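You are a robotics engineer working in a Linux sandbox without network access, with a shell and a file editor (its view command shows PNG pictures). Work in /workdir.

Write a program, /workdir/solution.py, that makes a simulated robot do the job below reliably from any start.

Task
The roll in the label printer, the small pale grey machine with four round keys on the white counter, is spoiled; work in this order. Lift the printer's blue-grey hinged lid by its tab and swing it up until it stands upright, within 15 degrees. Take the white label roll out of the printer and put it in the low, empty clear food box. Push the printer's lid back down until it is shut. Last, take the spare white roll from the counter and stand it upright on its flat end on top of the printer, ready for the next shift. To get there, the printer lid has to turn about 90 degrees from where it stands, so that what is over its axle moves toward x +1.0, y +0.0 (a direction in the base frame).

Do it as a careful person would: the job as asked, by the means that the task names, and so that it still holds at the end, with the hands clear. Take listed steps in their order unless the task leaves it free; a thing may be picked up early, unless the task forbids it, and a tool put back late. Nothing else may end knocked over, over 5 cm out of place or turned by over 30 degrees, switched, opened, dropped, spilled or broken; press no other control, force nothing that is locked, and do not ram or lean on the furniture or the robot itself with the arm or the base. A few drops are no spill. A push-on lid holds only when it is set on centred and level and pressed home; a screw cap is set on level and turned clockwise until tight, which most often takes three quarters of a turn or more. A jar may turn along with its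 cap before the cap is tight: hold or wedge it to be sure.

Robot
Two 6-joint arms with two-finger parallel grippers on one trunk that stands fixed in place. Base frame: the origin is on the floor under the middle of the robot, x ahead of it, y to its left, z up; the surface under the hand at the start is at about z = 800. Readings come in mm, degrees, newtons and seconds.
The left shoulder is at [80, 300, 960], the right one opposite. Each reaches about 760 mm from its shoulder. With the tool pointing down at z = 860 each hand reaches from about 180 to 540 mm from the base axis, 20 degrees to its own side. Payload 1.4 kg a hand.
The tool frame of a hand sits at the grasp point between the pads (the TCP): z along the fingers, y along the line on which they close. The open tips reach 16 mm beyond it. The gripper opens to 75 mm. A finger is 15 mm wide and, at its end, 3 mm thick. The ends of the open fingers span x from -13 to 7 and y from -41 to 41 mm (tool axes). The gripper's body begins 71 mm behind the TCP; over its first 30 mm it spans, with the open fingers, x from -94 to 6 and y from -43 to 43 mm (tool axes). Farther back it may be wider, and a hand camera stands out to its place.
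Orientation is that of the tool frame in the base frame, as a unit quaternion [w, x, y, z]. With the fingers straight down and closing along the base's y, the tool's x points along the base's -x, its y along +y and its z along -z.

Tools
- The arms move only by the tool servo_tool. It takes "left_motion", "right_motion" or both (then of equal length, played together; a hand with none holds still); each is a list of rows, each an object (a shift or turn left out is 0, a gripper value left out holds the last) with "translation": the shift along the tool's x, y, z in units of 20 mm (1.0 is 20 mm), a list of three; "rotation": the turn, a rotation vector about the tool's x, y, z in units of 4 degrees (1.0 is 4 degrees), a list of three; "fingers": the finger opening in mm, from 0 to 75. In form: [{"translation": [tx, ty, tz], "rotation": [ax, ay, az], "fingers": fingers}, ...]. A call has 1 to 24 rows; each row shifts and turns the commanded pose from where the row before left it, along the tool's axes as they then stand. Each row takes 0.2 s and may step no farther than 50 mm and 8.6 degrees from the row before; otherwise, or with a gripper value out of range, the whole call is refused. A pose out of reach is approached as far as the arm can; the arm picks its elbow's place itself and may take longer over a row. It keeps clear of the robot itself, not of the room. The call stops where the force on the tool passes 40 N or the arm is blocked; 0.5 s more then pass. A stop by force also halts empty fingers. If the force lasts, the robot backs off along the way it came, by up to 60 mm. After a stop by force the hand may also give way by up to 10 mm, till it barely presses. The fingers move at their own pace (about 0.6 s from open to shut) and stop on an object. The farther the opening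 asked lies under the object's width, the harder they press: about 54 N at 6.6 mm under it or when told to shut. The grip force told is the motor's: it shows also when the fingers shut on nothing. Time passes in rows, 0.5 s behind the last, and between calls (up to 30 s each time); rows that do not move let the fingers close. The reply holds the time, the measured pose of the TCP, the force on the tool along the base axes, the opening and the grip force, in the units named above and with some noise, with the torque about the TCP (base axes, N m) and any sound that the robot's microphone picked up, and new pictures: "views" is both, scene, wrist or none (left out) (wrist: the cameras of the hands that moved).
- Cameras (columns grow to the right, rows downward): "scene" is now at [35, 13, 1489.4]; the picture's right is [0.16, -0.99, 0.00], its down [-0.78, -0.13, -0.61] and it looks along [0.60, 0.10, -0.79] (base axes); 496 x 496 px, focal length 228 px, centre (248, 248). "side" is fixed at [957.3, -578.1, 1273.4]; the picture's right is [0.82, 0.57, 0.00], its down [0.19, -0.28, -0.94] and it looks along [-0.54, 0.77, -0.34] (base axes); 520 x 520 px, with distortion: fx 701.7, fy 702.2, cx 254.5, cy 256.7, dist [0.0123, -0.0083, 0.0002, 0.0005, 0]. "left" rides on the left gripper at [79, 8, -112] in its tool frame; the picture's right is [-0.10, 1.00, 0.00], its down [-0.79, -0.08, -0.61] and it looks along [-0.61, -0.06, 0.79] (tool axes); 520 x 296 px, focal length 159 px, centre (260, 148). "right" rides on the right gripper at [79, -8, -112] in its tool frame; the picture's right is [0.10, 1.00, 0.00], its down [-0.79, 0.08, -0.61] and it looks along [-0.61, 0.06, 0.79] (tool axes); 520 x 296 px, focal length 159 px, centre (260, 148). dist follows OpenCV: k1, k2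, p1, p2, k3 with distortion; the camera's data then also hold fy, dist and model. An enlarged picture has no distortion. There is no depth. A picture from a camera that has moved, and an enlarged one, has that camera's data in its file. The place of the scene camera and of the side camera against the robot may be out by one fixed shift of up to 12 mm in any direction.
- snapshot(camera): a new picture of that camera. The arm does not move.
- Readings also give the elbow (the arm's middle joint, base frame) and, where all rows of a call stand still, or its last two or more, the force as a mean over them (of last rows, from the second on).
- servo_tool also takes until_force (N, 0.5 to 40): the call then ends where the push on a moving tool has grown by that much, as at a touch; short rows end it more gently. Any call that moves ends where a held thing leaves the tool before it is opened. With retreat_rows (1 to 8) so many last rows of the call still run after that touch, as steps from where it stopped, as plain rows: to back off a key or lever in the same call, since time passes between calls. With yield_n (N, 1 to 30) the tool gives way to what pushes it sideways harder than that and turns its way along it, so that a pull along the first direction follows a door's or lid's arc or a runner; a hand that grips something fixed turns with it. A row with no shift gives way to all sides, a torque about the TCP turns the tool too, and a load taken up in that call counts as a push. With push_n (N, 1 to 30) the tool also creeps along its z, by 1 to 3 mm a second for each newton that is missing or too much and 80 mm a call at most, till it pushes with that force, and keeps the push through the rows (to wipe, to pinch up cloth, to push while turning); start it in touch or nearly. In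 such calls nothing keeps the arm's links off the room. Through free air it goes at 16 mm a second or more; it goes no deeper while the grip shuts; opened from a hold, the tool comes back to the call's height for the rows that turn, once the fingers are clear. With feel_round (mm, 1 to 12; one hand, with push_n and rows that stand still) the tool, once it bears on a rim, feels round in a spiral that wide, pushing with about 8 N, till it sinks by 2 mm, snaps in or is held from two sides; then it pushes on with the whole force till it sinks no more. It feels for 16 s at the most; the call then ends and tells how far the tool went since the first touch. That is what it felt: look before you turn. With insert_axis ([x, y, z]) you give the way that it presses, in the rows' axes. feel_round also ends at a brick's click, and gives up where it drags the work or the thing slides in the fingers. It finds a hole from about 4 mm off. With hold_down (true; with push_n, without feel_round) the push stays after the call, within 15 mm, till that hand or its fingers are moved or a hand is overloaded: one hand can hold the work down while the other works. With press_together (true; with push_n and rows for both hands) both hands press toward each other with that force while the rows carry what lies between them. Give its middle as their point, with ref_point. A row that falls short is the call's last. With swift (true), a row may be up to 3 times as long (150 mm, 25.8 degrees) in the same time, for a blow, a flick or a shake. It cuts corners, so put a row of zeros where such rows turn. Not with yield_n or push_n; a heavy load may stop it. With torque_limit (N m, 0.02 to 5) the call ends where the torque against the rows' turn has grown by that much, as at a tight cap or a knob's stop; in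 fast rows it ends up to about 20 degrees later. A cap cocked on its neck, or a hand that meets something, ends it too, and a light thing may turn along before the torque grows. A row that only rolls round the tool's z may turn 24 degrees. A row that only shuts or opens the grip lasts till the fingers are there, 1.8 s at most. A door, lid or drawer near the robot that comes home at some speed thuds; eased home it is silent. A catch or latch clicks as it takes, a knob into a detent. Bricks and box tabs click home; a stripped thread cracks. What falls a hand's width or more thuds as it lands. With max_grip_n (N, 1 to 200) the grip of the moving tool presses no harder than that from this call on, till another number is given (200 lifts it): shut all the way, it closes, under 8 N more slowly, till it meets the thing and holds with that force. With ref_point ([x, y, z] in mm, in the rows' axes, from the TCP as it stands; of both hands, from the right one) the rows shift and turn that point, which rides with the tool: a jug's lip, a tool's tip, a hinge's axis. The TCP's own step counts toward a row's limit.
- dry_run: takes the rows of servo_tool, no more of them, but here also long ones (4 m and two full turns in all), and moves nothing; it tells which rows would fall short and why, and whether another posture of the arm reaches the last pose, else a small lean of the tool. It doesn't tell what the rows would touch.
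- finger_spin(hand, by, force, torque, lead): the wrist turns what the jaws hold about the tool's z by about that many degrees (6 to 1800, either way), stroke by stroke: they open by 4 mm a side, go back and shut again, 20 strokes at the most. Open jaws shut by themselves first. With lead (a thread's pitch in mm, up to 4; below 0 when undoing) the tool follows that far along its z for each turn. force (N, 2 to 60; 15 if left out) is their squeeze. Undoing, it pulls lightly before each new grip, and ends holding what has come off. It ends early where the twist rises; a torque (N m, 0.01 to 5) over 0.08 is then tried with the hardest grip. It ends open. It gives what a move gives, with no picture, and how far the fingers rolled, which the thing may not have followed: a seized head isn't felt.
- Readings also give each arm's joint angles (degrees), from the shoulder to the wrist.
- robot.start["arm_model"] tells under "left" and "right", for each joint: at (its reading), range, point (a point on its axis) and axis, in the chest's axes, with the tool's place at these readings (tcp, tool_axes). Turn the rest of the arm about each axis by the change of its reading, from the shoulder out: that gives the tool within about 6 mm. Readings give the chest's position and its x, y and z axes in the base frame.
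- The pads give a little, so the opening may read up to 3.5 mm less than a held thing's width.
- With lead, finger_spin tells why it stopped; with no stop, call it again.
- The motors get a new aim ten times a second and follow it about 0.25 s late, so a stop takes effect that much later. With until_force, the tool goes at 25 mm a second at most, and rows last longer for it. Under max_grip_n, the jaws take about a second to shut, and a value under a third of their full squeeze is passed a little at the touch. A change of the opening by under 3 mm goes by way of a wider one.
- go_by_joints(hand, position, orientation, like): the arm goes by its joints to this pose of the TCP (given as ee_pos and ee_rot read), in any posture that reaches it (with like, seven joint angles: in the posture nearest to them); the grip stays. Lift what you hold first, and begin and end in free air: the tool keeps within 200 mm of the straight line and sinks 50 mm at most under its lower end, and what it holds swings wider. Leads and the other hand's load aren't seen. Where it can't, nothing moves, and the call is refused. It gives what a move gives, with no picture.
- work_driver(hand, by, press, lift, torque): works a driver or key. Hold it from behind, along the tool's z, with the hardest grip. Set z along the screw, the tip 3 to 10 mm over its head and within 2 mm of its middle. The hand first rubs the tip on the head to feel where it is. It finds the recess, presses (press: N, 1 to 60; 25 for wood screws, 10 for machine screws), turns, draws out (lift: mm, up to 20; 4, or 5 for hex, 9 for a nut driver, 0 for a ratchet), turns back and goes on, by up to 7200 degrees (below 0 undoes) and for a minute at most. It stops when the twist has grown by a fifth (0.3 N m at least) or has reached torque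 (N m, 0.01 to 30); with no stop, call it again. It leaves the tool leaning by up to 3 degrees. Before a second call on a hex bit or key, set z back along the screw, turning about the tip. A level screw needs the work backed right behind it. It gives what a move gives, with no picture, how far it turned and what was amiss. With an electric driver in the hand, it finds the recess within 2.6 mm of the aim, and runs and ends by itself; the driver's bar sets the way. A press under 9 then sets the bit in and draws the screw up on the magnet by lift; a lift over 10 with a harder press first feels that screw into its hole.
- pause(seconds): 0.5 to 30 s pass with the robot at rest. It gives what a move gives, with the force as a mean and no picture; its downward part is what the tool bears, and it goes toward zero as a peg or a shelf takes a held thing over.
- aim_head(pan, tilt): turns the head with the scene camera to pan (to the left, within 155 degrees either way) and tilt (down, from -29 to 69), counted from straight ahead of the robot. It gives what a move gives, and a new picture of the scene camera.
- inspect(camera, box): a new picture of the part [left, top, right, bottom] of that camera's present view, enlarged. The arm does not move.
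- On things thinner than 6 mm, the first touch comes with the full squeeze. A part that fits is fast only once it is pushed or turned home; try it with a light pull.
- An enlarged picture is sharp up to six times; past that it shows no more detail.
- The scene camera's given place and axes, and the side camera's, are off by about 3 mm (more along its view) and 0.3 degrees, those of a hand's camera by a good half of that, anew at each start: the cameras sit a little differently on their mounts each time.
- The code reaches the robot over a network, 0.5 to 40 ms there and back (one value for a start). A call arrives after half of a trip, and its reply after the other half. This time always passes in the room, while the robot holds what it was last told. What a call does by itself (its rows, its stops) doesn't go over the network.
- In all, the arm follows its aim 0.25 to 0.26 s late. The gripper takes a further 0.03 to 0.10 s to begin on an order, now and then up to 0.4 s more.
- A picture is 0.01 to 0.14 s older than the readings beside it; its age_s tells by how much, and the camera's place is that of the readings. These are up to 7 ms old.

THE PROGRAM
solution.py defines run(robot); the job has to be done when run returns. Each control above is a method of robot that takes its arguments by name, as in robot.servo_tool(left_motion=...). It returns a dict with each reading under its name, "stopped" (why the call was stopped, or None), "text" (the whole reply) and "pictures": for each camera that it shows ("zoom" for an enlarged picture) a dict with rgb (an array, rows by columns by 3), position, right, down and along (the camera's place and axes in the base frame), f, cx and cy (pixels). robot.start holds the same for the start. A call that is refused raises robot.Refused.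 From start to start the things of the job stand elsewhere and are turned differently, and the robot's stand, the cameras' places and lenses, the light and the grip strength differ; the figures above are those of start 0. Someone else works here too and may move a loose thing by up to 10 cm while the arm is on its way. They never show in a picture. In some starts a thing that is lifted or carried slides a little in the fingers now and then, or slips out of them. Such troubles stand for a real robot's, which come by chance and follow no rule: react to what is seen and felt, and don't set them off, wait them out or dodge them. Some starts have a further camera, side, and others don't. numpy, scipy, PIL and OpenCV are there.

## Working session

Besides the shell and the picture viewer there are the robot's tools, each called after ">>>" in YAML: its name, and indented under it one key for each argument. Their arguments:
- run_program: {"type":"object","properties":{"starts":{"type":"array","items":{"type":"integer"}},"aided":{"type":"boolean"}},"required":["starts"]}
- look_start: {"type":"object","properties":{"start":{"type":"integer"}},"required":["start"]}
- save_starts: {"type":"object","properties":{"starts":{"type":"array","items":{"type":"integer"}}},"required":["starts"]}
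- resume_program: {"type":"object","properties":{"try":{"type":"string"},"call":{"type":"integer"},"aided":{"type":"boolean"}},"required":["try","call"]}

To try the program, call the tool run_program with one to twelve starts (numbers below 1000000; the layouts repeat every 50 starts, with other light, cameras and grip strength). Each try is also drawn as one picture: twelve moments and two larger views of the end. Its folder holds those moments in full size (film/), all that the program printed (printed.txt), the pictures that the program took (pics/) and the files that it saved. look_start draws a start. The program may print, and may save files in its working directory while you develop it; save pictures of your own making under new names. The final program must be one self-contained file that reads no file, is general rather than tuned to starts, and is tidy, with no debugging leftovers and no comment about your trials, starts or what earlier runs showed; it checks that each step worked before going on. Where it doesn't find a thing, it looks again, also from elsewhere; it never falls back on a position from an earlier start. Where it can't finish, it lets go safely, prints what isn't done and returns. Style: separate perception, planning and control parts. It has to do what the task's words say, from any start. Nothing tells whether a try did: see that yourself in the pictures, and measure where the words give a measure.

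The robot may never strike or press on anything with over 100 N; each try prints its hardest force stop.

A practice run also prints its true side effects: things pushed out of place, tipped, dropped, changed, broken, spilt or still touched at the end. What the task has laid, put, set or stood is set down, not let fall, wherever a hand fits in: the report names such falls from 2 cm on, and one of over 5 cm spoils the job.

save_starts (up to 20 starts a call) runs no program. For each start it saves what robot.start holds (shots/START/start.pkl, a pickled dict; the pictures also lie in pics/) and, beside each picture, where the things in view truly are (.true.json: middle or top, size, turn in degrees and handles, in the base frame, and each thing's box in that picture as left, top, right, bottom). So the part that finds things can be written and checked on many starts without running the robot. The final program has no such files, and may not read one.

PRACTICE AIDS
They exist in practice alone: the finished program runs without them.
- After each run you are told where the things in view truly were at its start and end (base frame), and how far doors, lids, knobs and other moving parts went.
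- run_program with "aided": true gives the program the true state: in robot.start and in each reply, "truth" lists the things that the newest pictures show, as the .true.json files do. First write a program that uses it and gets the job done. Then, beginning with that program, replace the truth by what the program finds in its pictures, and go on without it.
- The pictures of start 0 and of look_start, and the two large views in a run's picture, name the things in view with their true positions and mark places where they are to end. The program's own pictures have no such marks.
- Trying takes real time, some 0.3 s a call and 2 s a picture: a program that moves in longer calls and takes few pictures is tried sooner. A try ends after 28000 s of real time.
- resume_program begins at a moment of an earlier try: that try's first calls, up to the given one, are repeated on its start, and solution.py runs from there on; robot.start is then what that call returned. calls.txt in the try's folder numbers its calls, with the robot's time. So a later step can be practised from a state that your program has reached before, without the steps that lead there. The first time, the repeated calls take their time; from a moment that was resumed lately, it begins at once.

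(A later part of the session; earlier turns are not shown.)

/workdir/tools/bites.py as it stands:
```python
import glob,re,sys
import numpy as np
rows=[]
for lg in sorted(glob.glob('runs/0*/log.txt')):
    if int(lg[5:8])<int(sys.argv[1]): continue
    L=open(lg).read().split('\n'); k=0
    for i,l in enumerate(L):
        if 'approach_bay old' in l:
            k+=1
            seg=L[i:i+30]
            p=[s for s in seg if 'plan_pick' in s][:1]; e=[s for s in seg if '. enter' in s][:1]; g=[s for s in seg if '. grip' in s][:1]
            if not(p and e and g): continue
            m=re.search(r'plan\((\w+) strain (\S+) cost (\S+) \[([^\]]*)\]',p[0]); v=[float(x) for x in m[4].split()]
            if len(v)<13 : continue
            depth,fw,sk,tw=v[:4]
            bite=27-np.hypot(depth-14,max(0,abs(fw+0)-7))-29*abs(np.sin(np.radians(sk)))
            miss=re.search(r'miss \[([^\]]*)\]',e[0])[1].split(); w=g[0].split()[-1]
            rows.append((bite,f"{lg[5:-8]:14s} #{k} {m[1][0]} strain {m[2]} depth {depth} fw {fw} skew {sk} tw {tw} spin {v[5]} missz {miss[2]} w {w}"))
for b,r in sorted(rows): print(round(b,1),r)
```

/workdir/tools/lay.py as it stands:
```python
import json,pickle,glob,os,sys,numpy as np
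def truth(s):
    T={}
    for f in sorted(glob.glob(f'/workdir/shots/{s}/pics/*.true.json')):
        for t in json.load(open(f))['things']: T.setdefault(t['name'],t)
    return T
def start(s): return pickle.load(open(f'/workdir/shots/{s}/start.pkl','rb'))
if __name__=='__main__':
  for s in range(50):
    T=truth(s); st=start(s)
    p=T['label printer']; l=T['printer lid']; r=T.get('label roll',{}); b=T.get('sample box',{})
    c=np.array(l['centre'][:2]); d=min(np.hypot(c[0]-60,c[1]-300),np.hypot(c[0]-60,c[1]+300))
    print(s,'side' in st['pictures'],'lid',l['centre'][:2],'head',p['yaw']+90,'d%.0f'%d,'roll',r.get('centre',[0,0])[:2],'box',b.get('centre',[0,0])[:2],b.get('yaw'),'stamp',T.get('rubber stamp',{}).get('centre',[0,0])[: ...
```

```bash
cd /workdir; cat src/10_things.py src/20_see.py
```

```text
# ======================================================================================
# The things of the job
# ======================================================================================

COUNTER = 800.0
CLUTTER_HEIGHT = 80.0

# The printer's frame: origin in the middle of its key panel, x toward the hinge, z up.
PANEL_HEIGHT = COUNTER + 85.0
HINGE = vec(166, 0, 3)
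PRINTER_MIDDLE = vec(43, 0, 0)
HALF_WIDTH = 85.0
FRONT, BAY_START, OUTLET_FRONT = -56.0, 55.0, -80.0
PANEL = (-49.1, 48.4, 78.0)                 # the dark plate: from x, to x, half width
DISPLAY = (12.6, 37.8, 5.3, 70.9)           # each window: from x, to x, from |y|, to |y|
KEY_X, KEY_YS, KEY_TOP = -17.0, (-56.25, -18.75, 18.75, 56.25), 3.3
KEY_RING = (8.1, 10.35)
BAY_FRONT, BAY_BACK, BAY_SIDE = 60.0, 160.0, 79.0
BAY_FLOOR, POCKET_FLOOR = -50.0, -73.0      # the roll lies in a pocket
SHELF_TOP, SHELF_EDGE = -39.5, 31.5         # and a shelf is at each end of it
CRADLE = Pose(vec(110.5, 0, -46), about(X, -90.0))      # a roll's frame has z along its axis

# The lid's frame: origin on the hinge, axes as the printer's while the lid is shut.
LID_LENGTH, LID_UNDER, LID_TOP = 110.0, -3.0, 1.0
TAB_X, TAB_HALF_THICK, TAB_HALF_WIDTH, TAB_TOP = -104.0, 4.0, 25.0, 20.0
UPRIGHT = 90.0

ROLL_RADIUS, ROLL_LENGTH, CORE_RADIUS = 27.0, 58.0, 8.0

# The box's frame: origin in the middle of its foot, x along its length. Half length, half width, height.
BOX_RIM, BOX_MOUTH, BOX_FOOT = vec(81, 45, 60), vec(76, 40, 60), vec(69, 34, 2)
BOX_CORNER, BOX_FLOOR = 19.0, 4.0

# The hand, in the tool's frame.
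OPEN, FINGER_TIP = 75.0, 14.0
HAND_CAMERA = vec(79, 0, -112)
FINGER_OUTLINE = [(6.5, 14, 3), (-7, 14, 3), (-20, 0, 4.5), (-33, -15, 6), (-50, -34, 14), (-80, -52, 22),
                  (-96, -57, 25), (-96, -68, 25), (6.5, -68, 25), (6.5, -54, 24), (6.5, -15, 6)]  # x, z, thickness


def resting_rolls(x, y, level, heading=None):
    """Rolls on a level surface: standing, or lying with their axis along a heading."""
    if heading is None:
        return standing(x, y, level + ROLL_LENGTH / 2)
    return standing(x, y, level + ROLL_RADIUS, heading) * Pose(np.zeros(3), about(Y, 90.0))


def rolls_in_bay(x, y, axis):
    """Rolls in the printer's frame, lowered with these axes until they touch something."""
    rolls = Pose(points_of(x, y, 0), facing(axis, X))
    rings = ([(ROLL_RADIUS, z) for z in np.linspace(-0.5, 0.5, 13) * ROLL_LENGTH]
             + [(radius, z * ROLL_LENGTH) for radius in (5, 11, 17, 22) for z in (-0.5, 0.5)])
    skin = np.concatenate([apply(about(Z, np.arange(0, 360, 22.5)), vec(radius, 0, z)) for radius, z in rings])
    x, y, z = np.moveaxis(rolls.carry(skin), -1, 0)
    ground = np.select([(x < BAY_FRONT) | (x > BAY_BACK) | (abs(y) > BAY_SIDE), abs(y) > SHELF_EDGE,
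                        abs(x - CRADLE.p[0]) > ROLL_RADIUS + 3], [0, SHELF_TOP, BAY_FLOOR], POCKET_FLOOR)
    return rolls.shifted((ground - z).max(-1, keepdims=True) * Z)


def block_corners(low, high):
    return np.array([(x, y, z) for x in (low[0], high[0]) for y in (low[1], high[1]) for z in (low[2], high[2])], float)


def region(centre, reach, height=ROLL_LENGTH):
    """Corners of a square on a level surface, and of the space above it."""
    return centre + block_corners((-reach, -reach, 0), (reach, reach, height))


def on_counter(pose):
    return standing(*pose.p[:2], COUNTER, bearing(pose.R[:, 0]))


def is_upright(roll):
    return abs(roll.R[2, 2]) > 0.95


def foot_of(roll):
    return roll.p - (ROLL_LENGTH / 2 if is_upright(roll) else ROLL_RADIUS) * Z


def over_printer(printer, points, start=FRONT, end=HINGE[0]):
    x, y, _ = np.moveaxis(printer.local(points), -1, 0)
    return (start < x) & (x < end) & (abs(y) < HALF_WIDTH)


def over_box(box, points):
    return (abs(box.local(points)[..., :2]) < BOX_MOUTH[:2]).all(-1)


def in_bay(printer, point):
    return over_printer(printer, point, BAY_START) and COUNTER + 6 < point[2] < PANEL_HEIGHT


def same_place(first, second, axis):
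    """Whether a thing has neither moved nor turned the given axis of its own."""
    return np.linalg.norm((first.p - second.p)[:2]) < 8 and abs(first.R[:, axis] @ second.R[:, axis]) > 0.99


def lid_frame(printer, angle):
    angle = np.asarray(angle, float)
    return printer * Pose(HINGE + 0 * angle[..., None], about(Y, angle))


PRINTER_CORNERS = block_corners((OUTLET_FRONT, -HALF_WIDTH, COUNTER - PANEL_HEIGHT), (HINGE[0], HALF_WIDTH, KEY_TOP))
FRONT_CORNERS = block_corners((FRONT, -HALF_WIDTH, COUNTER - PANEL_HEIGHT), (BAY_FRONT, HALF_WIDTH, 0))
LID_CORNERS = block_corners((-LID_LENGTH, -HALF_WIDTH, LID_UNDER), (0, HALF_WIDTH, TAB_TOP))
BOX_CORNERS = block_corners(-BOX_RIM * vec(1, 1, 0), BOX_RIM)


# ======================================================================================
# Perception
# ======================================================================================

class View:
    """A picture with its camera placed in the world. What the hand hides reads as NaN."""

    def __init__(self, picture, correction=None):
        self.rgb = np.asarray(picture["rgb"]).astype(np.float32)
        axes = np.stack([picture["right"], picture["down"], picture["along"]], 1)
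        self.camera = Pose(np.array(picture["position"], float), Rotation.from_matrix(axes).as_matrix())
        if correction is not None:
            self.camera = correction * self.camera
        self.focal, self.centre = picture["f"], vec(picture["cx"], picture["cy"]) - 0.5
        self.grey = self.rgb.mean(2)
        self.hidden = np.zeros(self.grey.shape, np.uint8)

    def project(self, points):
        d = (points - self.camera.p) @ self.camera.R
        return self.centre + self.focal * d[..., :2] / np.maximum(d[..., 2:], 1.0)

    def on_level(self, pixels, height):
        """Where the rays through pixels meet a level plane."""
        flat = (pixels - self.centre) / self.focal
        rays = np.concatenate([flat, np.ones_like(flat[..., :1])], -1) @ self.camera.R.T
        return self.camera.p + rays * ((height - self.camera.p[2]) / rays[..., 2:])

    def pixels_per_mm(self, point):
        return self.focal / np.linalg.norm(point - self.camera.p)

    def box_around(self, points):
        """The part of the picture, of the picture's own shape, that shows these points."""
        size = vec(*self.grey.shape[::-1])
        pixels = np.clip(self.project(points), 0, size)
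        extent = size * np.clip((np.ptp(pixels, axis=0) / size).max(), 1 / 6, 1)
        corner = np.clip((pixels.min(0) + pixels.max(0) - extent) / 2, 0, size - extent)
        return [int(round(v)) for v in (*corner, *(corner + extent))]

    def hide(self, points):
        """Mask the convex solid spanned by these points."""
        ahead = points[(points - self.camera.p) @ self.camera.R[:, 2] > 10]
        if len(ahead) > 2:
            hull = cv2.convexHull(np.clip(self.project(ahead), -5000, 5000).astype(np.int32))
            cv2.fillConvexPoly(self.hidden, hull, 1)

    def smooth(self, blur, image=None):
        image = self.grey if image is None else image
        shown = (self.hidden == 0).astype(np.float32)
        weight = cv2.GaussianBlur(shown, (0, 0), blur)
        out = cv2.GaussianBlur(image * shown, (0, 0), blur) / (weight + 1e-6)
        return np.where(shown > 0, out, np.nan).astype(np.float32)

    @staticmethod
    def sample(image, pixels):
        flat = pixels.reshape(-1, 2).astype(np.float32)
        padded = np.concatenate([flat, np.zeros((-len(flat) % 2048, 2), np.float32)]).reshape(-1, 2048, 2)
        values = cv2.remap(image, padded, None, cv2.INTER_LINEAR, borderValue=(np.nan,) * 3)
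        return values.reshape((-1,) + image.shape[2:])[:len(flat)].reshape(pixels.shape[:-1] + image.shape[2:])


# ---- Edge models: rows of (point, tangent, direction toward the brighter side) ----

def line_edges(start, end, bright, gap=4.0):
    start, end = vec(*start), vec(*end)
    count = max(3, int(np.linalg.norm(end - start) / gap))
    points = start + np.linspace(0.05, 0.95, count)[:, None] * (end - start)
    return np.stack(np.broadcast_arrays(points, unit(end - start), vec(*bright)), 1)


def dark_rectangle_edges(x0, x1, y0, y1):
    return np.concatenate([line_edges((x0, y0, 0), (x0, y1, 0), -X), line_edges((x1, y0, 0), (x1, y1, 0), X),
                           line_edges((x0, y0, 0), (x1, y0, 0), -Y), line_edges((x0, y1, 0), (x1, y1, 0), Y)])


def circle_edges(centre, radius, outward, count):
    out = apply(about(Z, np.arange(count) * 360 / count), X)
    return np.stack([centre + radius * out, np.cross(Z, out), outward * out], 1)


PANEL_EDGES = np.concatenate(
    [dark_rectangle_edges(PANEL[0], PANEL[1], -PANEL[2], PANEL[2]), dark_rectangle_edges(*DISPLAY),
     dark_rectangle_edges(DISPLAY[0], DISPLAY[1], -DISPLAY[3], -DISPLAY[2])]
    + [circle_edges(vec(KEY_X, y, KEY_TOP), radius, outward, 10)
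       for y in KEY_YS for radius, outward in zip(KEY_RING, (1, -1))])

Fit = namedtuple("Fit", "pose support covariance")


def nudged(pose, change):
    """Poses shifted and turned in their own axes by six numbers each."""
    return pose * Pose(change[..., :3], turn(change[..., 3:]))


def edge_frames(view, edges, pose):
    """Pixels of edge points, the unit normals toward their bright side, and pixels per mm along these."""
    points = pose.carry(edges[:, 0])
    pixels = view.project(points)
    normal = unit(view.project(points + edges[:, 1] @ pose.R.T) - pixels)[:, ::-1] * vec(1, -1)
    scale = ((view.project(points + edges[:, 2] @ pose.R.T) - pixels) * normal).sum(1)
    return pixels, normal * np.sign(scale)[:, None], np.abs(scale)


def find_edges(view, image, pixels, normal, reach):
    """The steepest rise of brightness within reach of each pixel: its place and its strength."""
    steps = np.linspace(-1, 1, 25)
    offsets, rows = steps * reach[:, None], np.arange(len(pixels))
    n, t = normal[:, None], normal[:, None, ::-1] * vec(-1, 1)
    at = pixels[:, None] + offsets[..., None] * n
    rise = np.mean([view.sample(image, at + 0.7 * n + k * t) - view.sample(image, at - 0.7 * n + k * t)
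                    for k in (-1.5, 0, 1.5)], 0)
    shown, rise = np.isfinite(rise).all(1), np.nan_to_num(rise)
    best = np.argmax(rise * (1 - 0.4 * steps ** 2), 1)
    near = np.abs(offsets - offsets[rows, best][:, None]) < np.maximum(1.5, reach / 6)[:, None]
    weight = np.maximum(rise - 0.6 * rise[rows, best][:, None], 0) * near
    place = (weight * offsets).sum(1) / (weight.sum(1) + 1e-9)
    strength = np.where((best > 0) & (best < len(steps) - 1), rise[rows, best], 0)
    return pixels + place[:, None] * normal, np.where(shown, strength, np.nan)


def fit_edges(view, image, edges, pose, spread, reaches, faintest):
    """Refine a pose on the picture's edges. Support is the share of the visible edges that agree."""
    change, prior = np.zeros(6), np.diag(np.asarray(spread, float) ** -2)
    for reach in reaches:
        pixels, normal, scale = edge_frames(view, edges, nudged(pose, change))
        found, strength = find_edges(view, image, pixels, normal, np.maximum(reach * scale, 1.5))
        usable = np.nan_to_num(strength) > faintest

        def misfit(c):
            return ((view.project(nudged(pose, c).carry(edges[:, 0])) - found) * normal).sum(-1)

        for _ in range(4):
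            off = misfit(change)
            slope = (misfit(change + 0.01 * np.eye(6)) - off).T / 0.01
            weight = 4 * usable / (1 + (off / np.maximum(0.25 * reach * scale, 0.3)) ** 2) ** 2
            information = slope.T @ (weight[:, None] * slope) + prior
            change = change - np.linalg.solve(information, slope.T @ (weight * off) + prior @ change)
    agree = usable & (np.abs(misfit(change)) < np.maximum(0.6 * scale, 0.7))
    support = agree.sum() / max(np.isfinite(strength).sum(), 0.55 * len(edges))
    return Fit(nudged(pose, change), support, 4 * np.linalg.inv(information))


def correlation(values, pattern):
    """Correlation of each row of values with the pattern; rows that are mostly hidden score low."""
    shown = np.isfinite(values)
    count = shown.sum(-1, keepdims=True) + 1e-9
    values = np.nan_to_num(values)
    a = (values - values.sum(-1, keepdims=True) / count) * shown
    b = (pattern - (pattern * shown).sum(-1, keepdims=True) / count) * shown
    score = (a * b).sum(-1) / np.sqrt((a * a).sum(-1) * (b * b).sum(-1) + 1e-6)
    return score * np.clip(count[..., 0] / (0.55 * len(pattern)), 0, 1)


# ---- The printer ----

def panel_pattern(blur, gap):
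    """Points on the printer's top and how bright they look through a blur."""
    x, y = np.meshgrid(np.arange(FRONT - 20, BAY_START + 20), np.arange(-HALF_WIDTH - 20, HALF_WIDTH + 21))
    tone = np.full(x.shape, 0.85)
    plate = (x > PANEL[0]) & (x < PANEL[1]) & (abs(y) < PANEL[2])
    tone[plate] = 0.38
    tone[plate & (x > KEY_X - 27) & (x < KEY_X - 14) & (abs(y) < 70)] = 0.52
    tone[(x > DISPLAY[0]) & (x < DISPLAY[1]) & (abs(y) > DISPLAY[2]) & (abs(y) < DISPLAY[3])] = 0.02
    tone[(x > BAY_START + 1) & (abs(y) < HALF_WIDTH)] = 0.45
    for key_y in KEY_YS:
        tone[np.hypot(x - KEY_X, y - key_y) < 11] = 0.3
    keep = ((x % gap == 0) & (y % gap == 0) & (x >= FRONT - blur) & (x <= BAY_START)
            & (abs(y) <= HALF_WIDTH + blur))
    return np.stack([x[keep], y[keep], 0 * x[keep]], 1), cv2.GaussianBlur(tone, (0, 0), blur)[keep]


def panel_scores(view, poses, blur, gap):
    points, tone = panel_pattern(blur, gap)
    image = view.smooth(0.7 * blur * view.pixels_per_mm(poses.p.mean(0)))
    batches = np.array_split(np.arange(len(poses.p)), len(poses.p) // 4000 + 1)
    return np.concatenate([correlation(view.sample(image, view.project(poses.pick(b).carry(points))), tone)
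                           for b in batches])


def fit_panel(view, guess, spread):
    """The printer's pose near a guess: a shrinking random search on brightness, then the edges."""
    image = view.smooth(0.6, 255 * (view.grey / 255) ** 1.2)
    random, spread, fits = np.random.default_rng(0), np.asarray(spread, float), []
    for attempt in range(4):
        mean, shape = np.zeros(6), np.diag(spread)
        for blur in (6, 6, 6, 5, 4):
            changes = mean + random.normal(size=(1200, 6)) @ shape.T
            scores = panel_scores(view, nudged(guess, changes), blur, 5) - 0.003 * ((changes / spread) ** 2).sum(1)
            best = changes[np.argsort(-scores)[:30]]
            mean, shape = best.mean(0), np.linalg.cholesky(1.5 * np.cov(best.T) + np.diag(spread / 100) ** 2)
        reaches = (8, 6, 4, 3, 3, 2, 1.2, 1.2)[attempt % 3:]
        fits.append(fit_edges(view, image, PANEL_EDGES, nudged(guess, mean), 3 * spread, reaches, 4))
        if fits[-1].support > 0.8:
            break
    return max(fits, key=lambda fit: fit.support)


def search_panel(view, region):
    """The likeliest pose of the printer in a region (x from, x to, y from, y to) of the counter."""
    x, y, heading = np.meshgrid(np.arange(*region[:2], 8), np.arange(*region[2:], 8), np.arange(-180, 180, 10))
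    poses = standing(x.ravel(), y.ravel(), PANEL_HEIGHT, heading.ravel())
    poses = poses.pick(np.argsort(-panel_scores(view, poses, 6, 14))[:400])
    return poses.pick(np.argmax(panel_scores(view, poses, 4, 5)))


def hand_solids(opening):
    """Corner points of the fingers and of the gripper's body, in the tool's frame."""
    solids = [block_corners((-96, -45, -100), (7, 45, -64))]
    for sign in (1, -1):
        for part in (FINGER_OUTLINE[:4] + FINGER_OUTLINE[-1:], FINGER_OUTLINE[3:]):
            solids.append(np.array([(x + 2.5 * np.sign(x), sign * (opening / 2 + y), z + 2)
                                    for x, z, thick in part for y in (-2.5, thick + 4)]))
    return solids
```

```bash
cd /workdir; cat tools/lg.sh; cat tools/util.py; cat dev/trace.py; cat dev/drop.py; python3 tools/bites.py 15 | tail -70
```

```text
#!/bin/bash
# lg.sh run start from to
awk -v a=${3:-0} -v b=${4:-9999} '$1+0>=a && $1+0<=b' runs/$1_start$2/log.txt | sed -E 's/ax\[-?0.0, -?0.0, 1.0\] //g; s/ +/ /g; s/\[ /[/g; s/ \]/]/g; s/ hold\([^)]*\)$//; s/(plan_[a-z]+ [a-z]+) P\[[^]]*\]\/[-0-9.]+/\1/; s/fit_panel P\[[^]]*\]\/[-0-9.]+/fit_panel/; s/(enter_cage|swing_cage|take) ([a-z]+)( [a-z]+)? plan.*/\1 \2\3/' | cut -c1-${W:-170}
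import sys,json,glob,os,pickle
sys.path.insert(0,'/workdir/tools')
import numpy as np, cv2
from mont import mont
from lay import truth,start
def load(f):
    f=f.replace('.png','').replace('.json','')
    c={k:(np.array(v) if isinstance(v,list) else v) for k,v in json.load(open(f+'.json')).items()}
    c['rgb']=cv2.imread(f+'.png')[...,::-1].copy(); return c
def grid(im,a,b,k,step=10):
    for x in range(int(np.ceil(a[0]/step))*step,int(a[-1]),step):
        u=int((x-a[0])*k); cv2.line(im,(u,0),(u,14),(0,0,255),1); 
        if x%(2*step)==0: cv2.putText(im,str(x),(u-10,26),0,.4,(0,0,255))
    for y in range(int(np.ceil(b[0]/step))*step,int(b[-1]),step):
        v=int((y-b[0])*k); cv2.line(im,(0,v),(14,v),(0,0,255),1)
        if y%(2*step)==0: cv2.putText(im,str(y),(16,v+4),0,.4,(0,0,255))
def src(*names):
    import __main__
    for f in sorted(glob.glob('/workdir/src/*.py')):
        exec(compile(open(f).read(),f,'exec'),__main__.__dict__)
    np.set_printoptions(precision=1,suppress=True,linewidth=200)
def canvas(v,k=2,gamma=.7): return cv2.resize((255*(v.rgb[...,::-1]/255)**gamma).astype(np.uint8),None,fx=k,fy=k,interpolation=cv2.INTER_CUBIC)
def poly(im,v,pts,col=(0,0,255),k=2,closed=True):
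    cv2.polylines(im,[np.round(((v.project(np.array(pts,float))+.5)*k-.5)*16).astype(np.int32)],closed,col,1,cv2.LINE_AA,4)
def wire(im,v,F,lo,hi,col=(0,0,255),k=2):
    c=lambda z:[F.at(np.array(p,float)) for p in ((lo[0],lo[1],z),(hi[0],lo[1],z),(hi[0],hi[1],z),(lo[0],hi[1],z))]
    poly(im,v,c(lo[2]),col,k); poly(im,v,c(hi[2]),col,k)
    for a,b in zip(c(lo[2]),c(hi[2])): poly(im,v,[a,b],col,k)
def ring(im,v,c,ax,r,col=(0,255,0),k=2):
    ax=np.array(ax,float); a=np.cross(ax,[.3,.5,.8]); a/=np.linalg.norm(a); b=np.cross(ax,a); t=np.linspace(0,6.283,48)[:,None]
    poly(im,v,c+r*(np.cos(t)*a+np.sin(t)*b),col,k)
def true_P(s):
    import __main__ as m
    l=truth(s)['printer lid']; h=truth(s)['label printer']['yaw']+90
    return m.standing(*l['pivot'][:2],885,h)*m.Pose(np.array([-166.,0,0]),np.eye(3))

def kept(f):
    import __main__ as m
    d=pickle.load(open(f,'rb'))
    v=m.View(dict(rgb=d['rgb'],position=d['p'],right=d['R'][:,0],down=d['R'][:,1],along=d['R'][:,2],f=d['f'],cx=d['c'][0]+.5,cy=d['c'][1]+.5)); v.hidden=d['hidden']
    for k in d:
        if isinstance(d[k],tuple) and len(d[k])==2 and np.shape(d[k][1])==(3,3): d[k]=m.Pose(*d[k])
    return v,d


# ---------------- development trace ----------------
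import pickle, time, functools, traceback
np.set_printoptions(precision=1, suppress=True, linewidth=200)
LOG = open('log.txt', 'w'); DEPTH = [0]; STATE = dict(n=0, t=0.0, truth={}, pic=0, last=None, job=None)
def log(*a): print(f"{STATE['n']:3d} " + ' ' * DEPTH[0], *a, file=LOG, flush=True)
def brief(x):
    if isinstance(x, Arm): return x.side
    if isinstance(x, ArmModel): return x.side
    if isinstance(x, Pose): return f"P{x.p}/{bearing(x.R[:,0]):.1f}" if x.p.ndim == 1 else 'poses'
    if isinstance(x, Plan): return f"plan({x.side} strain {x.strain:.2f} cost {x.cost:.2f} {x.values})"
    if isinstance(x, Fit): return f"fit({brief(x.pose)} {x.support:.2f})"
    if isinstance(x, Match): return f"m({x.pose.p} ax{np.round(x.pose.R[:,2],2).tolist()} h{bearing(x.pose.R[:,0]):.0f} {x.score:.2f})"
    if isinstance(x, Pick): return ''
    if isinstance(x, Hold): return f"hold({x.roll.p})"
    if isinstance(x, (list, tuple)) and len(x) and isinstance(x[0], (Match, Plan, float)): return ' '.join(brief(v) for v in (sorted(x, key=lambda m: -m.score) if isinstance(x[0], Match) else x)[:3])
    if isinstance(x, np.ndarray) and x.ndim == 2: return f'{len(x)}pts'
    if isinstance(x, Pick): return ''
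    if isinstance(x, float): return f"{x:.2f}"
    if isinstance(x, (str, bool, int, np.bool_)): return str(x)
    return ''
class Spy:
    def __init__(s, robot): s.robot = robot; s.Refused = robot.Refused; s.start = robot.start; s.note(robot.start); STATE['spy'] = s
    def note(s, r):
        STATE['t'] = r.get('time_s', STATE['t']); STATE['last'] = r
        seen = {}
        for t in r.get('truth') or []: seen.setdefault(t['name'], []).append(t)
        for name in ('printer lid', 'label printer', 'sample box', 'label roll', 'rubber stamp'):
            if name in seen:
                d = [(t['centre'], t.get('now', t.get('yaw')), t.get('tilt', '')) for t in seen[name]]
                old = STATE['truth'].get(name, [])
                def same(a, b): return np.abs(np.subtract(a[0], b[0])).max() < 1.5 and abs(a[1] - b[1]) < 1.5 or name == 'label roll' and np.abs(np.subtract(a[0], b[0])).max() < 1.5
                new = [x for x in d if not any(same(x, o) for o in old)]
                if new and (name != 'label roll' or not STATE.get('inner')): log('      TRUE', name, str(new).replace('.0', '')); STATE['truth'][name] = (d + old)[:2] if name == 'label roll' else d
    def __getattr__(s, name):
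        f = getattr(s.robot, name)
        def call(**k):
            r = f(**k); STATE['n'] += 1; s.note(r)
            extra = [l for l in r['text'].split('\n') if 'heard' in l.lower() or 'out of reach' in l]
            if r.get('stopped') or extra: log('      !!', r.get('stopped'), extra)
            return r
        return call
def traced(f, name, after=False, quiet=None):
    @functools.wraps(f)
    def g(*a, **k):
        t = time.process_time(); args = ' '.join(filter(None, (brief(x) for x in a)))
        if not after: log(name, args); DEPTH[0] += 1
        try: r = f(*a, **k)
        except Trouble as e:
            if not getattr(e, 'told', 0): log('TROUBLE in', name, e); e.told = 1
            raise
        finally:
            if not after: DEPTH[0] -= 1
        if after and not (quiet and quiet(r)): log(name, args, '->', brief(r), f'[{time.process_time()-t:.1f}s]' if time.process_time()-t > 3 else '')
        elif not after and brief(r): log('->', brief(r))
        return r
    return g
for _n in list(globals()):
    if _n.startswith('plan_') or _n in ('fit_panel', 'find_box', 'find_rolls', 'lid_angle', 'fit_roll', 'fit_held_roll', 'fit_box', 'find_roll_in_bay'):
        globals()[_n] = traced(globals()[_n], _n, True, (lambda r: r.cost < 0.6) if _n in ('plan_transit', 'plan_look') else None)
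for _c in (Workplace, Job):
    for _n, _f in list(vars(_c).items()):
        if callable(_f) and not _n.startswith('_') and _n not in ('other', 'around', 'things', 'obstacles', 'plans', 'attempt', 'travel', 'view_from', 'park', 'achieve', 'search', 'plan_relay', 'calibrate', 'sight_printer', 'nearest_first', 'neighbours', 'look_for', 'may_be', 'in_the_open', 'loose_things', 'free', 'fit_printer', 'free_spot', 'find_again', 'sight_roll', 'sight_box', 'way_down', 'planners_for', 'see_box', 'displacement', 'look_past_roll'):
            setattr(_c, _n, traced(_f, _n))
def _state(f, name):
    def g(a, *x, **k):
        STATE['inner'] = 1
        try: return f(a, *x, **k)
        finally: STATE['inner'] = 0; STATE['spy'].note(STATE['last']); log('  .', name, a.side[0], 'at', a.pose().p, 'miss', a.pose().p - a.aim.p, 'trim', a.trim, 'F', np.round(a.value('wrist_force')), 'w', a.width())
    return g
for _n in ('enter', 'grip', 'haul'): setattr(Arm, _n, _state(getattr(Arm, _n), _n))
def _keep(f):
    def g(s, *a, **k):
        v = f(s, *a, **k)
        d = dict(rgb=v.rgb.astype(np.uint8), p=v.camera.p, R=v.camera.R, f=v.focal, c=v.centre, hidden=v.hidden, truth=STATE['last'].get('truth'))
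        j = STATE['job']
        if j.printer: d['P'] = tuple(j.printer)
        if j.box: d['box'] = tuple(j.box)
        if isinstance(s, Arm):
            d['tool'] = tuple(s.pose())
            if s.hold: d['held'] = tuple(s.hold.roll)
        pickle.dump(d, open(f"v{STATE['n']:03d}.pkl", 'wb'))
        return v
    return g
Arm.look = _keep(Arm.look); Head.look = _keep(Head.look)
FR = []
def _send(f):
    def g(a, commands, *x, **k):
        before = a.command; r = f(a, commands, *x, **k)
        FR.append((STATE['n'], a.side, inverse(a.side, stack([before] + list(commands)))[0], inverse(a.side, a.reading())[0], r, bool(a.hold), a.opening, a.value('wrist_force')))
        return r
    return g
Arm._send = _send(Arm._send)
_init = Workplace.__init__
def _i(s, robot): _init(s, robot); STATE['job'] = s
Workplace.__init__ = _i
_run = run
def run(robot):
    t = time.time()
    try: _run(Spy(robot))
    except Exception: log(traceback.format_exc()); raise
    pickle.dump(FR, open('friction.pkl', 'wb'))
    log('END robot time', STATE['t'], 'real', round(time.time() - t), 'cpu', round(time.process_time()))


# ---------------- practice only: let each roll go once on the way ----------------
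DROP = dict(left=None, done=set(), name=None)
_carry = Job.carry_roll
def _c(s, name, *a):
    if name not in DROP['done']:
        rng = np.random.default_rng(int(abs(sum(STATE['spy'].start['left_ee_pos']) * 1e3 + STATE['n'])))
        DROP.update(left=int(rng.integers(7, 30)), name=name)
    return _carry(s, name, *a)
Job.carry_roll = _c
_s2 = Arm._send
def _dropping(a, commands, *x, **k):
    if not a.hold or DROP['left'] is None or a.opening != 0 or x:
        return _s2(a, commands, *x, **k)
    if len(commands) <= DROP['left']:
        DROP['left'] -= len(commands)
        return _s2(a, commands, *x, **k)
    n = DROP['left']; DROP['left'] = None; DROP['done'].add(DROP['name'])
    rows = (commands[:n + 1] + [commands[n]] * 3)
    if n: _s2(a, rows[:n])
    log('DROPPING', DROP['name'], 'from', (a.pose() * a.hold.roll).p)
    _s2(a, rows[n:], a.hold.width + 6)
    _s2(a, [a.command] * 3, 0.0)
    return 'the held thing left the tool (practice)'
Arm._send = _dropping
6.1 023_start232   #3 l strain 0.74 depth 29.0 fw 3.7 skew -11.7 tw -6.2 spin -39.5 missz 2.4 w 59.0
6.5 023_start240   #2 l strain 0.62 depth 27.5 fw 5.5 skew 14.0 tw -5.0 spin 7.3 missz 6.3 w 24.3
6.8 023_start205   #3 l strain 0.77 depth 30.7 fw 1.2 skew -7.0 tw 0.0 spin 2.2 missz 0.2 w 64.9
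6.8 023_start232   #1 l strain 0.97 depth 28.2 fw -5.4 skew 12.0 tw 2.2 spin 5.5 missz 7.3 w 0.0
7.8 023_start202   #1 l strain 0.42 depth 29.0 fw -1.8 skew -8.4 tw -8.6 spin -5.3 missz 3.1 w 59.4
8.4 022_start202   #1 l strain 0.42 depth 28.5 fw 2.8 skew -8.1 tw -4.0 spin -8.7 missz 3.1 w 58.8
8.7 020_start102   #1 l strain 0.23 depth 28.9 fw 4.7 skew -6.8 tw -0.9 spin -7.9 missz 4.3 w 58.8
8.9 024_start232   #1 l strain 0.80 depth 26.1 fw 3.1 skew -12.0 tw -10.2 spin -40.8 missz 4.5 w 0.0
9.2 022_start214   #1 l strain 0.45 depth 28.1 fw 4.5 skew -7.4 tw -4.8 spin 2.4 missz 2.5 w 59.3
9.3 020_start105   #1 l strain 0.21 depth 28.6 fw 2.8 skew -6.2 tw -2.8 spin -4.1 missz 1.6 w 58.8
9.3 021_start143   #1 l strain 0.15 depth 28.5 fw 5.7 skew -6.3 tw 0.3 spin -1.9 missz 2.5 w 58.7
9.3 023_start205   #2 l strain 0.60 depth 29.3 fw 0.5 skew -4.7 tw -0.3 spin 3.6 missz -1.9 w 64.3
9.5 018_start44    #1 l strain 0.13 depth 28.7 fw 4.4 skew 5.6 tw 2.6 spin 8.6 missz 3.8 w 58.8
9.8 020_start114   #1 l strain 0.38 depth 28.7 fw 4.7 skew -5.0 tw 2.7 spin 3.0 missz 4.5 w 59.1
9.8 021_start130   #1 l strain 0.22 depth 28.0 fw 2.8 skew -6.3 tw -3.2 spin -4.1 missz 5. w 59.3
9.9 021_start141   #1 l strain 0.21 depth 28.1 fw 2.6 skew -6.0 tw -3.7 spin 4.7 missz 4.6 w 59.3
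10.1 023_start232   #6 r strain 0.25 depth 28.3 fw 5.2 skew -5.2 tw 0.5 spin 1.9 missz 3.4 w 57.9
10.6 022_start205   #1 l strain 0.16 depth 27.3 fw 6.9 skew -6.2 tw -0.9 spin -2.1 missz 2.4 w 58.1
10.6 021_start145   #1 l strain 0.13 depth 27.7 fw 3.0 skew -5.3 tw -2.7 spin 8.2 missz 6.8 w 58.5
10.6 022_start245   #3 l strain 0.11 depth 27.7 fw 4.4 skew -5.3 tw -0.9 spin 8.8 missz 8.7 w 0.0
10.8 022_start245   #2 l strain 0.20 depth 26.9 fw 4.2 skew -6.6 tw -4.4 spin 8.4 missz 9. w 0.0
10.8 019_start24    #1 l strain 0.07 depth 28.0 fw 1.9 skew -4.4 tw -2.9 spin -21.8 missz 2.1 w 58.1
10.8 023_start205   #1 l strain 0.19 depth 26.9 fw 6.2 skew -6.5 tw -2.8 spin -2.5 missz 3.2 w 58.3
10.9 022_start245   #1 l strain 0.09 depth 27.7 fw 5.1 skew -4.8 tw -1.0 spin 9.5 missz 2.1 w 58.7
10.9 021_start140   #1 l strain 0.00 depth 28.7 fw 1.5 skew -2.8 tw -3.1 spin 4.0 missz 4.2 w 58.4
11.0 023_start205   #4 l strain 0.65 depth 27.5 fw 2.7 skew -4.9 tw 0.6 spin 6.0 missz -1. w 66.0
11.0 018_start31    #1 l strain 0.37 depth 29.0 fw 1.6 skew 1.9 tw -1.8 spin 7.3 missz 4.3 w 58.1
11.1 023_start245   #2 l strain 0.13 depth 27.3 fw 3.8 skew -5.2 tw -2.4 spin 8.7 missz 3.2 w 58.9
11.1 024_start202   #1 l strain 0.31 depth 26.7 fw 6.5 skew -6.3 tw -0.3 spin -7.4 missz 3.7 w 58.5
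11.3 023_start245   #1 l strain 0.18 depth 27.2 fw 2.8 skew -5.0 tw -2.6 spin 9.8 missz 3.6 w 58.7
11.3 024_start202   #2 l strain 0.58 depth 28.1 fw 7.9 skew 3.1 tw -12.0 spin -3.7 missz -0.7 w 58.2
11.6 022_start228   #2 l strain 0.14 depth 27.3 fw 4.3 skew 4.1 tw -0.3 spin 3.5 missz 2.8 w 58.1
11.6 022_start211   #1 l strain 0.13 depth 27.6 fw 4.0 skew -3.5 tw 0.3 spin 4.6 missz 4.1 w 58.2
11.6 022_start228   #1 l strain 0.14 depth 27.6 fw 2.7 skew 3.5 tw 1.2 spin 4.0 missz 1.7 w 57.8
11.6 020_start111   #1 l strain 0.16 depth 28.2 fw 0.9 skew -2.3 tw -0.6 spin 4.8 missz 3.3 w 58.1
11.6 023_start206   #1 l strain 0.17 depth 29.0 fw -1.0 skew 0.7 tw 0.7 spin 7.9 missz 2.1 w 57.9
11.9 024_start205   #2 l strain 0.17 depth 26.3 fw 6.0 skew -5.5 tw -1.2 spin -2.2 missz 4. w 58.1
12.0 023_start222   #1 l strain 0.06 depth 27.2 fw 1.8 skew -3.6 tw -3.6 spin 5.2 missz 0.8 w 58.8
12.0 021_start128   #1 l strain 0.11 depth 27.5 fw -0.5 skew -3.0 tw -3.1 spin 6.6 missz 2.9 w 58.2
12.1 020_start123   #1 l strain 0.27 depth 28.8 fw 3.0 skew -0.1 tw 0.1 spin 6.8 missz 0.6 w 57.6
12.2 024_start205   #1 l strain 0.20 depth 26.7 fw 3.3 skew -4.1 tw -2.1 spin -2.9 missz 4.1 w 58.0
12.2 024_start232   #2 r strain 0.24 depth 27.2 fw 4.2 skew -3.1 tw 0.0 spin 2.5 missz 4.2 w 58.3
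12.6 022_start211   #2 l strain 0.11 depth 26.9 fw 4.9 skew -3.0 tw 0.5 spin 6.0 missz 3.4 w 58.5
13.0 022_start240   #1 l strain 0.12 depth 27.2 fw 2.2 skew -1.5 tw -0.5 spin 2.8 missz 2.7 w 58.1
13.2 024_start240   #1 l strain 0.14 depth 26.7 fw 2.7 skew -2.2 tw -1.0 spin 3.2 missz 2.1 w 58.1
13.3 019_start42    #1 l strain 0.00 depth 27.2 fw 0.8 skew -1.0 tw -0.8 spin 12.3 missz 3.7 w 58.0
13.4 021_start127   #1 l strain 0.05 depth 26.7 fw 3.5 skew -1.7 tw 0.4 spin 0.3 missz 4.8 w 58.0
13.7 023_start240   #1 l strain 0.06 depth 26.4 fw 2.4 skew -1.7 tw -1.4 spin 4.3 missz 2.8 w 58.1
13.8 019_start49    #1 l strain 0.07 depth 26.4 fw 1.5 skew -1.6 tw 0.3 spin 8.7 missz 4.1 w 57.8
13.8 024_start238   #1 l strain 0.02 depth 26.8 fw -0.3 skew 0.7 tw 1.3 spin 13.9 missz 1.7 w 57.9
13.9 024_start222   #1 l strain 0.05 depth 26.1 fw 2.7 skew -2.0 tw -0.9 spin 3.1 missz 1.8 w 58.0
13.9 021_start139   #1 l strain 0.05 depth 26.4 fw 2.0 skew -1.3 tw -1.2 spin 7.4 missz 2.6 w 58.0
14.0 020_start118   #1 l strain 0.00 depth 26.3 fw 1.4 skew 1.3 tw 2.3 spin 10.4 missz 3.1 w 57.7
14.1 022_start238   #1 l strain 0.01 depth 26.0 fw 2.7 skew 1.7 tw 2.1 spin 11.1 missz 1.1 w 57.9
14.3 021_start137   #1 l strain 0.00 depth 26.4 fw 1.7 skew -0.6 tw 0.1 spin 9.3 missz 0.7 w 57.8
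14.3 020_start126   #1 l strain 0.07 depth 26.5 fw -0.4 skew -0.4 tw -0.3 spin 14.4 missz 3.5 w 57.8
14.5 023_start238   #1 l strain 0.09 depth 26.0 fw 1.6 skew 0.9 tw 1.2 spin 10.4 missz 2.2 w 57.9
14.6 021_start138   #1 l strain 0.00 depth 25.6 fw 2.1 skew 1.6 tw 2.7 spin 12.7 missz 2.2 w 57.8
14.9 024_start238   #2 l strain 0.09 depth 25.8 fw 1.6 skew -0.5 tw 0.4 spin 13.5 missz 2. w 57.9
15.0 020_start108   #1 l strain 0.07 depth 25.9 fw 1.5 skew -0.1 tw -0.2 spin 5.6 missz 3.5 w 57.8
15.1 020_start125   #1 l strain 0.05 depth 25.7 fw 2.8 skew -0.4 tw -0.8 spin 7.6 missz 3.5 w 58.0
15.1 024_start203   #1 l strain 0.08 depth 25.1 fw 5.3 skew -1.5 tw -1.2 spin 4.6 missz 3.5 w 58.1
15.6 019_start99    #1 l strain 0.07 depth 25.3 fw 2.7 skew 0.2 tw -0.6 spin 6.7 missz 4.4 w 57.8
15.7 018_start16    #1 l strain 0.06 depth 25.3 fw 5.3 skew -0.0 tw 2.1 spin 9.3 missz -0.8 w 58.0
15.7 024_start209   #1 l strain 0.02 depth 25.1 fw 3.2 skew -0.3 tw -0.5 spin 7.1 missz 1.8 w 57.7
15.9 020_start112   #1 l strain 0.00 depth 24.6 fw 5.5 skew -1.0 tw -0.2 spin 6.4 missz 3.2 w 58.0
15.9 018_start49    #1 l strain 0.02 depth 24.7 fw 4.4 skew 0.8 tw 0.8 spin 5.9 missz 4.4 w 57.8
16.0 020_start120   #1 l strain 0.02 depth 24.6 fw 4.5 skew 0.8 tw 0.1 spin 10.2 missz 2.3 w 57.9
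16.1 021_start135   #1 l strain 0.07 depth 24.2 fw 4.2 skew 1.4 tw 2.0 spin 10.1 missz 0.4 w 57.9
18.0 022_start240   #2 r strain 0.64 depth 19.6 fw 4.8 skew -6.7 tw 1.4 spin 9.0 missz -0.3 w 0.0
```

```bash
cd /workdir; W=220 tools/lg.sh 024 240 | sed -n 1,140p | tail -95
```

```text
 48 release_tab right
 50 stand_back 
 52 find_printer 
 53 TRUE label roll [([545, -30, 839], 0, 90)]
 53 fit_panel -> fit(P[436.2 -29.8 885.]/-0.2 1.00) 
 53 lid_angle P[436.2 -29.8 885.]/-0.2 -> 87.00 1.87 
 53 discard_old_roll 
 53 find_box 
 54 find_box 110 -> m([405.7 177. 802.6] h58 0.91) m([400.9 175.5 807.4] h55 0.78) m([417.4 129.2 800.5] h148 0.47) 
 54 carry_roll old
 54 choose_pick old
 54 plan_pick left -> plan(left strain 0.15 cost 0.54 [25.9 2. -2.3 -2.7 0. 5.5 1.2 -4.2 -0.5 5.2 0. 12.7 0.5]) hold([2. 0. 25.9]) 75.00 
 54 approach_bay old
 58 fit_panel -> fit(P[438.6 -29.6 884.3]/-0.3 1.00) 
 58 plan_pick left -> plan(left strain 0.14 cost 0.40 [26.7 2.7 -2.2 -1. 0.3 3.2 0.6 -5. -1.8 -4.6 0.3 6.2 0.5]) hold([2.7 0. 26.7]) 75.00 
 59 confirm_printer 
 60 fit_panel -> fit(P[436.2 -29.8 885.]/-0.2 0.92) 
 67 . enter l at [535.1 -29. 863.6] miss [0.5 0.2 2.1] trim [-0.8 2. -10.] F [0. -1. 3.] w 74.9
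 68 TRUE printer lid [([600, -30, 947], 88, '')]
 68 TRUE label roll [([546, -34, 840], 102, 91)]
 68 . grip l at [535.5 -26.2 864.1] miss [0.9 3. 2.6] trim [-0.8 2. -10.] F [-2. 2. 2.] w 58.1
 69 TRUE label roll [([523, -29, 892], 136, 93)]
 69 put_in_box left False
 69 plan_place left hold([2.7 0. 26.7]) -> plan(left strain 0.00 cost 0.00 [0.2 -0.2 0.6 0.8 3.4 0.1]) 
 70 TRUE label roll [([517, -9, 921], 142, 92)]
 70 DROPPING old from [522.5 -3.5 923.7]
 71 TRUE label roll [([549, -35, 851], 151, 142)]
 72 TROUBLE in put_in_box the left arm was stopped: the held thing left the tool (practice)
 72 stand_back 
 76 find_printer 
 77 fit_panel -> fit(P[436.4 -29.9 885.]/-0.3 1.00) 
 77 lid_angle P[436.4 -29.9 885.]/-0.3 -> 86.50 1.87 
 77 find_box 
 78 find_box 110 -> m([405.6 176.9 802.7] h58 0.90) m([401.8 174.8 808.] h56 0.83) m([417.4 129. 800.2] h147 0.46) 
 78 find_roll old
 79 find_roll_in_bay P[436.4 -29.9 885.]/-0.3 -> m([550.4 -34.7 853.] ax[-0.79, 0.11, -0.6] h10 0.99) m([531.1 -34. 872.8] ax[-0.01, -0.02, 1.0] h0 0.55) m([551.1 -35.8 873.1] ax[0.17, 0.01, -0.98] h-1 0.39) 
 79 carry_roll old
 79 choose_pick old
 79 plan_pick left -> plan(left strain 1.33 cost 7.84 [90.7 7.7 3.4 0.4 -13.2 0.4 12.1 5.5 -90. -0.9 14.1 1.3]) hold([4.7 0. 3.3]) 64.00 
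 79 plan_pick left -> plan(left strain 1.16 cost 4.69 [19. -2.2 -15.5 6.6 -0.7 -33. 0.9 3.2 2.8 1.1 0.7 38.7 0.7]) hold([-2.2 0. 19.]) 75.00 
 79 plan_pick right -> plan(right strain 1.35 cost 11.74 [88.1 8. 1.8 0.4 25.6 0.3 -21.4 0.3 -72.5 1. -22.9 0.4]) hold([5. 0. 2.]) 64.00 
 79 plan_pick right -> plan(right strain 1.10 cost 6.02 [11.6 -4.8 28.8 0.3 0.5 -8.9 0.5 12.4 -2.2 -6. 0.7 -28. 1.2]) hold([-4.8 0. 11.6]) 75.00 
 79 draw_chart 
 80 choose_pick old
 80 plan_pick right -> plan(right strain 1.14 cost 3.88 [89.5 9.4 2.3 0.5 26. 0.7 4.7 1.5 -17.8 -0.5 35. 0.7]) hold([6.4 0. 2.3]) 64.00 
 80 plan_pick right -> plan(right strain 1.06 cost 4.91 [12.1 6. 25.5 -3.3 0.7 3.4 0.5 3.6 -2. -50.4 -0.9 -10.8 0.6]) hold([6. 0. 12.1]) 75.00 
 80 plan_pick right -> plan(right strain 1.70 cost 10.39 [27.1 8. 12. -12. 0.4 15.7 0. -6.8 0. 87.5 0.9 30.9 1.2]) hold([8. 0. 27.1]) 75.00 
 80 plan_pick left -> plan(left strain 1.13 cost 4.26 [89.7 6.7 3.2 0.8 -17.7 0.8 -4.5 -1.7 11.4 0.3 22.6 1.3]) hold([3.7 0. 3.3]) 64.00 
 80 plan_pick left -> plan(left strain 1.21 cost 5.51 [21.6 -2.8 16.9 7.1 0.9 14.8 0.5 -0.2 -1.5 6.9 0.7 6.9 0.4]) hold([-2.8 0. 21.6]) 75.00 
 80 plan_pick left -> plan(left strain 1.13 cost 5.04 [25.1 6. -12. 8.3 -1. -41.1 0. 4.2 -4.5 69. 0.3 -2.2 1.4]) hold([6. 0. 25.1]) 75.00 
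 80 TROUBLE in carry_roll the right arm has no room or reach for its next move
 80 stand_back 
 80 find_printer 
 81 fit_panel -> fit(P[436.3 -30. 885.]/-0.3 1.00) 
 81 lid_angle P[436.3 -30. 885.]/-0.3 -> 86.50 1.86 
 81 find_box 
 82 find_box 110 -> m([405.6 176.9 802.7] h58 0.91) m([402.1 175.3 806.9] h56 0.80) m([417.2 129. 800.8] h148 0.47) 
 82 find_roll old
 83 find_roll_in_bay P[436.3 -30. 885.]/-0.3 -> m([550.6 -35. 852.7] ax[-0.79, 0.1, -0.61] h11 0.97) m([530.8 -33.9 872.3] ax[-0.04, -0.01, 1.0] h-2 0.58) m([545.8 -35.3 872.9] ax[0.52, -0.04, -0.86] h-4 0.53) 
 83 carry_roll old
 83 choose_pick old
 83 plan_pick left -> plan(left strain 1.15 cost 7.34 [88.8 5.3 3.9 0.7 -14.2 0.1 -28.3 5.5 -87. -0.5 8.4 1.1]) hold([2.3 0. 4.]) 64.00 
 83 plan_pick left -> plan(left strain 1.10 cost 4.48 [21.2 -3.4 -16.8 2.2 -0.5 -29.4 1. -16. 2.8 -0.9 0.7 18.6 0.6]) hold([-3.4 0. 21.2]) 75.00 
 83 plan_pick right -> plan(right strain 1.29 cost 11.70 [90.4 13.8 3.7 1. 18.5 1.5 6.3 1.5 -75.1 -0.9 6.3 0.3]) hold([10.8 0. 3.6]) 64.00 
 83 plan_pick right -> plan(right strain 1.04 cost 5.06 [13.6 8. 25.4 -0.3 0.4 0.6 0.7 1.6 3.9 -5.8 0.8 -18. 0.3]) hold([8. 0. 13.6]) 75.00 
 83 draw_chart 
 84 choose_pick old
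 84 plan_pick right -> plan(right strain 1.10 cost 3.46 [90.2 10.1 3.9 0.6 22.8 0.6 0.9 1.2 -23.6 -0.9 27.8 0.1]) hold([7.1 0. 3.8]) 64.00 
 84 plan_pick right -> plan(right strain 1.05 cost 4.86 [12.7 5.3 25.5 -2. 1. 4.4 0.3 2.4 0.3 -81.7 -1. 4.9 0.3]) hold([5.3 0. 12.7]) 75.00 
 84 plan_pick right -> plan(right strain 1.51 cost 7.78 [23. 6.5 11.7 -11.8 1. -54.5 0.5 1.2 6.9 19.2 1. 29.8 0.3]) hold([6.5 0. 23.]) 75.00 
 84 plan_pick left -> plan(left strain 1.19 cost 5.75 [89.6 8.1 2.7 0.8 -15.5 0.1 -6.5 -6.6 27.3 0.1 22.3 0.1]) hold([5.1 0. 2.8]) 64.00 
 84 plan_pick left -> plan(left strain 1.13 cost 4.45 [19.6 2.7 -16.7 2.7 -0.7 -38.3 0. -2.7 -3.9 -77.5 -0.9 -10.7 0.5]) hold([2.7 0. 19.6]) 75.00 
 84 plan_pick left -> plan(left strain 1.21 cost 6.26 [26.5 3.2 -12. 8.2 -1. -39.2 1.2 7.4 -5.7 87. 0.3 -4. 0.1]) hold([3.2 0. 26.5]) 75.00 
 84 TROUBLE in carry_roll the left arm has no room or reach for its next move
 84 stand_back 
 84 find_printer 
 85 fit_panel -> fit(P[436.3 -30. 885.]/-0.3 1.00) 
 85 lid_angle P[436.3 -30. 885.]/-0.3 -> 86.50 1.86 
 85 find_box 
 86 find_box 110 -> m([405.7 176.9 802.7] h58 0.91) m([402.6 175.3 805.9] h56 0.80) m([417.2 129. 800.9] h148 0.47) 
 86 find_roll old
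 87 find_roll_in_bay P[436.3 -30. 885.]/-0.3 -> m([550.9 -35. 852.3] ax[-0.79, 0.1, -0.61] h12 0.98) m([530.5 -33.8 872.3] ax[-0.03, -0.02, 1.0] h-0 0.58) m([538.7 -18.1 866.5] ax[-0.3, 0.81, 0.5] h15 0.35) 
 87 carry_roll old
 87 choose_pick old
 87 plan_pick left -> plan(left strain 1.35 cost 10.34 [92.4 19.1 2.2 1. -20.4 0.8 -12.1 1.9 -10.8 -0.1 -37.5 0.3]) hold([16.2 0. 1.4]) 64.00 
 87 plan_pick left -> plan(left strain 1.10 cost 4.49 [18.4 -2.7 -19.4 1.1 -0. -24.8 1. 2.6 1.7 6.5 0.8 27.2 0.5]) hold([-2.7 0. 18.4]) 75.00 [3.5s]
 87 plan_pick right -> plan(right strain 1.35 cost 13.09 [88.7 5.6 3.1 0.8 29.1 1.3 -11.8 10. 56.1 -0.8 -4.7 0.1]) hold([2.5 0. 3.2]) 64.00 
 87 plan_pick right -> plan(right strain 1.06 cost 4.98 [13.8 0.2 25.5 -0. 0.6 6.9 0.6 17.4 -1. 3.4 0.4 -26.9 0.9]) hold([0.2 0. 13.8]) 75.00 
 87 draw_chart 
 88 choose_pick old
 88 plan_pick right -> plan(right strain 1.10 cost 3.69 [89.7 13.6 2.8 0.4 19.9 0.9 -3.3 -4.6 -25.2 -0.3 43.6 0.4]) hold([10.6 0. 2.9]) 64.00 
 88 plan_pick right -> plan(right strain 1.06 cost 4.90 [13.2 7.1 25.2 -0.7 0.6 3.9 0.3 2. -1.7 84.4 0.3 40.1 0.9]) hold([7.1 0. 13.2]) 75.00 [3.1s]
 88 plan_pick right -> plan(right strain 1.95 cost 11.64 [19.8 7.8 12. -10.6 1. 24.3 1.1 7.8 1.3 -8.9 -0.5 17.3 1.]) hold([7.8 0. 19.8]) 75.00 
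 88 plan_pick left -> plan(left strain 1.36 cost 6.18 [88.3 5.1 1.1 0.6 -11.1 0.7 0.2 -2.6 14.4 0.3 24.7 0.4]) hold([2. 0. 1.3]) 64.00 
 88 plan_pick left -> plan(left strain 1.17 cost 4.90 [19.2 -0.6 -17.7 1.5 -0.1 -29.6 0.1 1. 1.1 82.3 0.8 -7.6 1.5]) hold([-0.6 0. 19.2]) 75.00 
```

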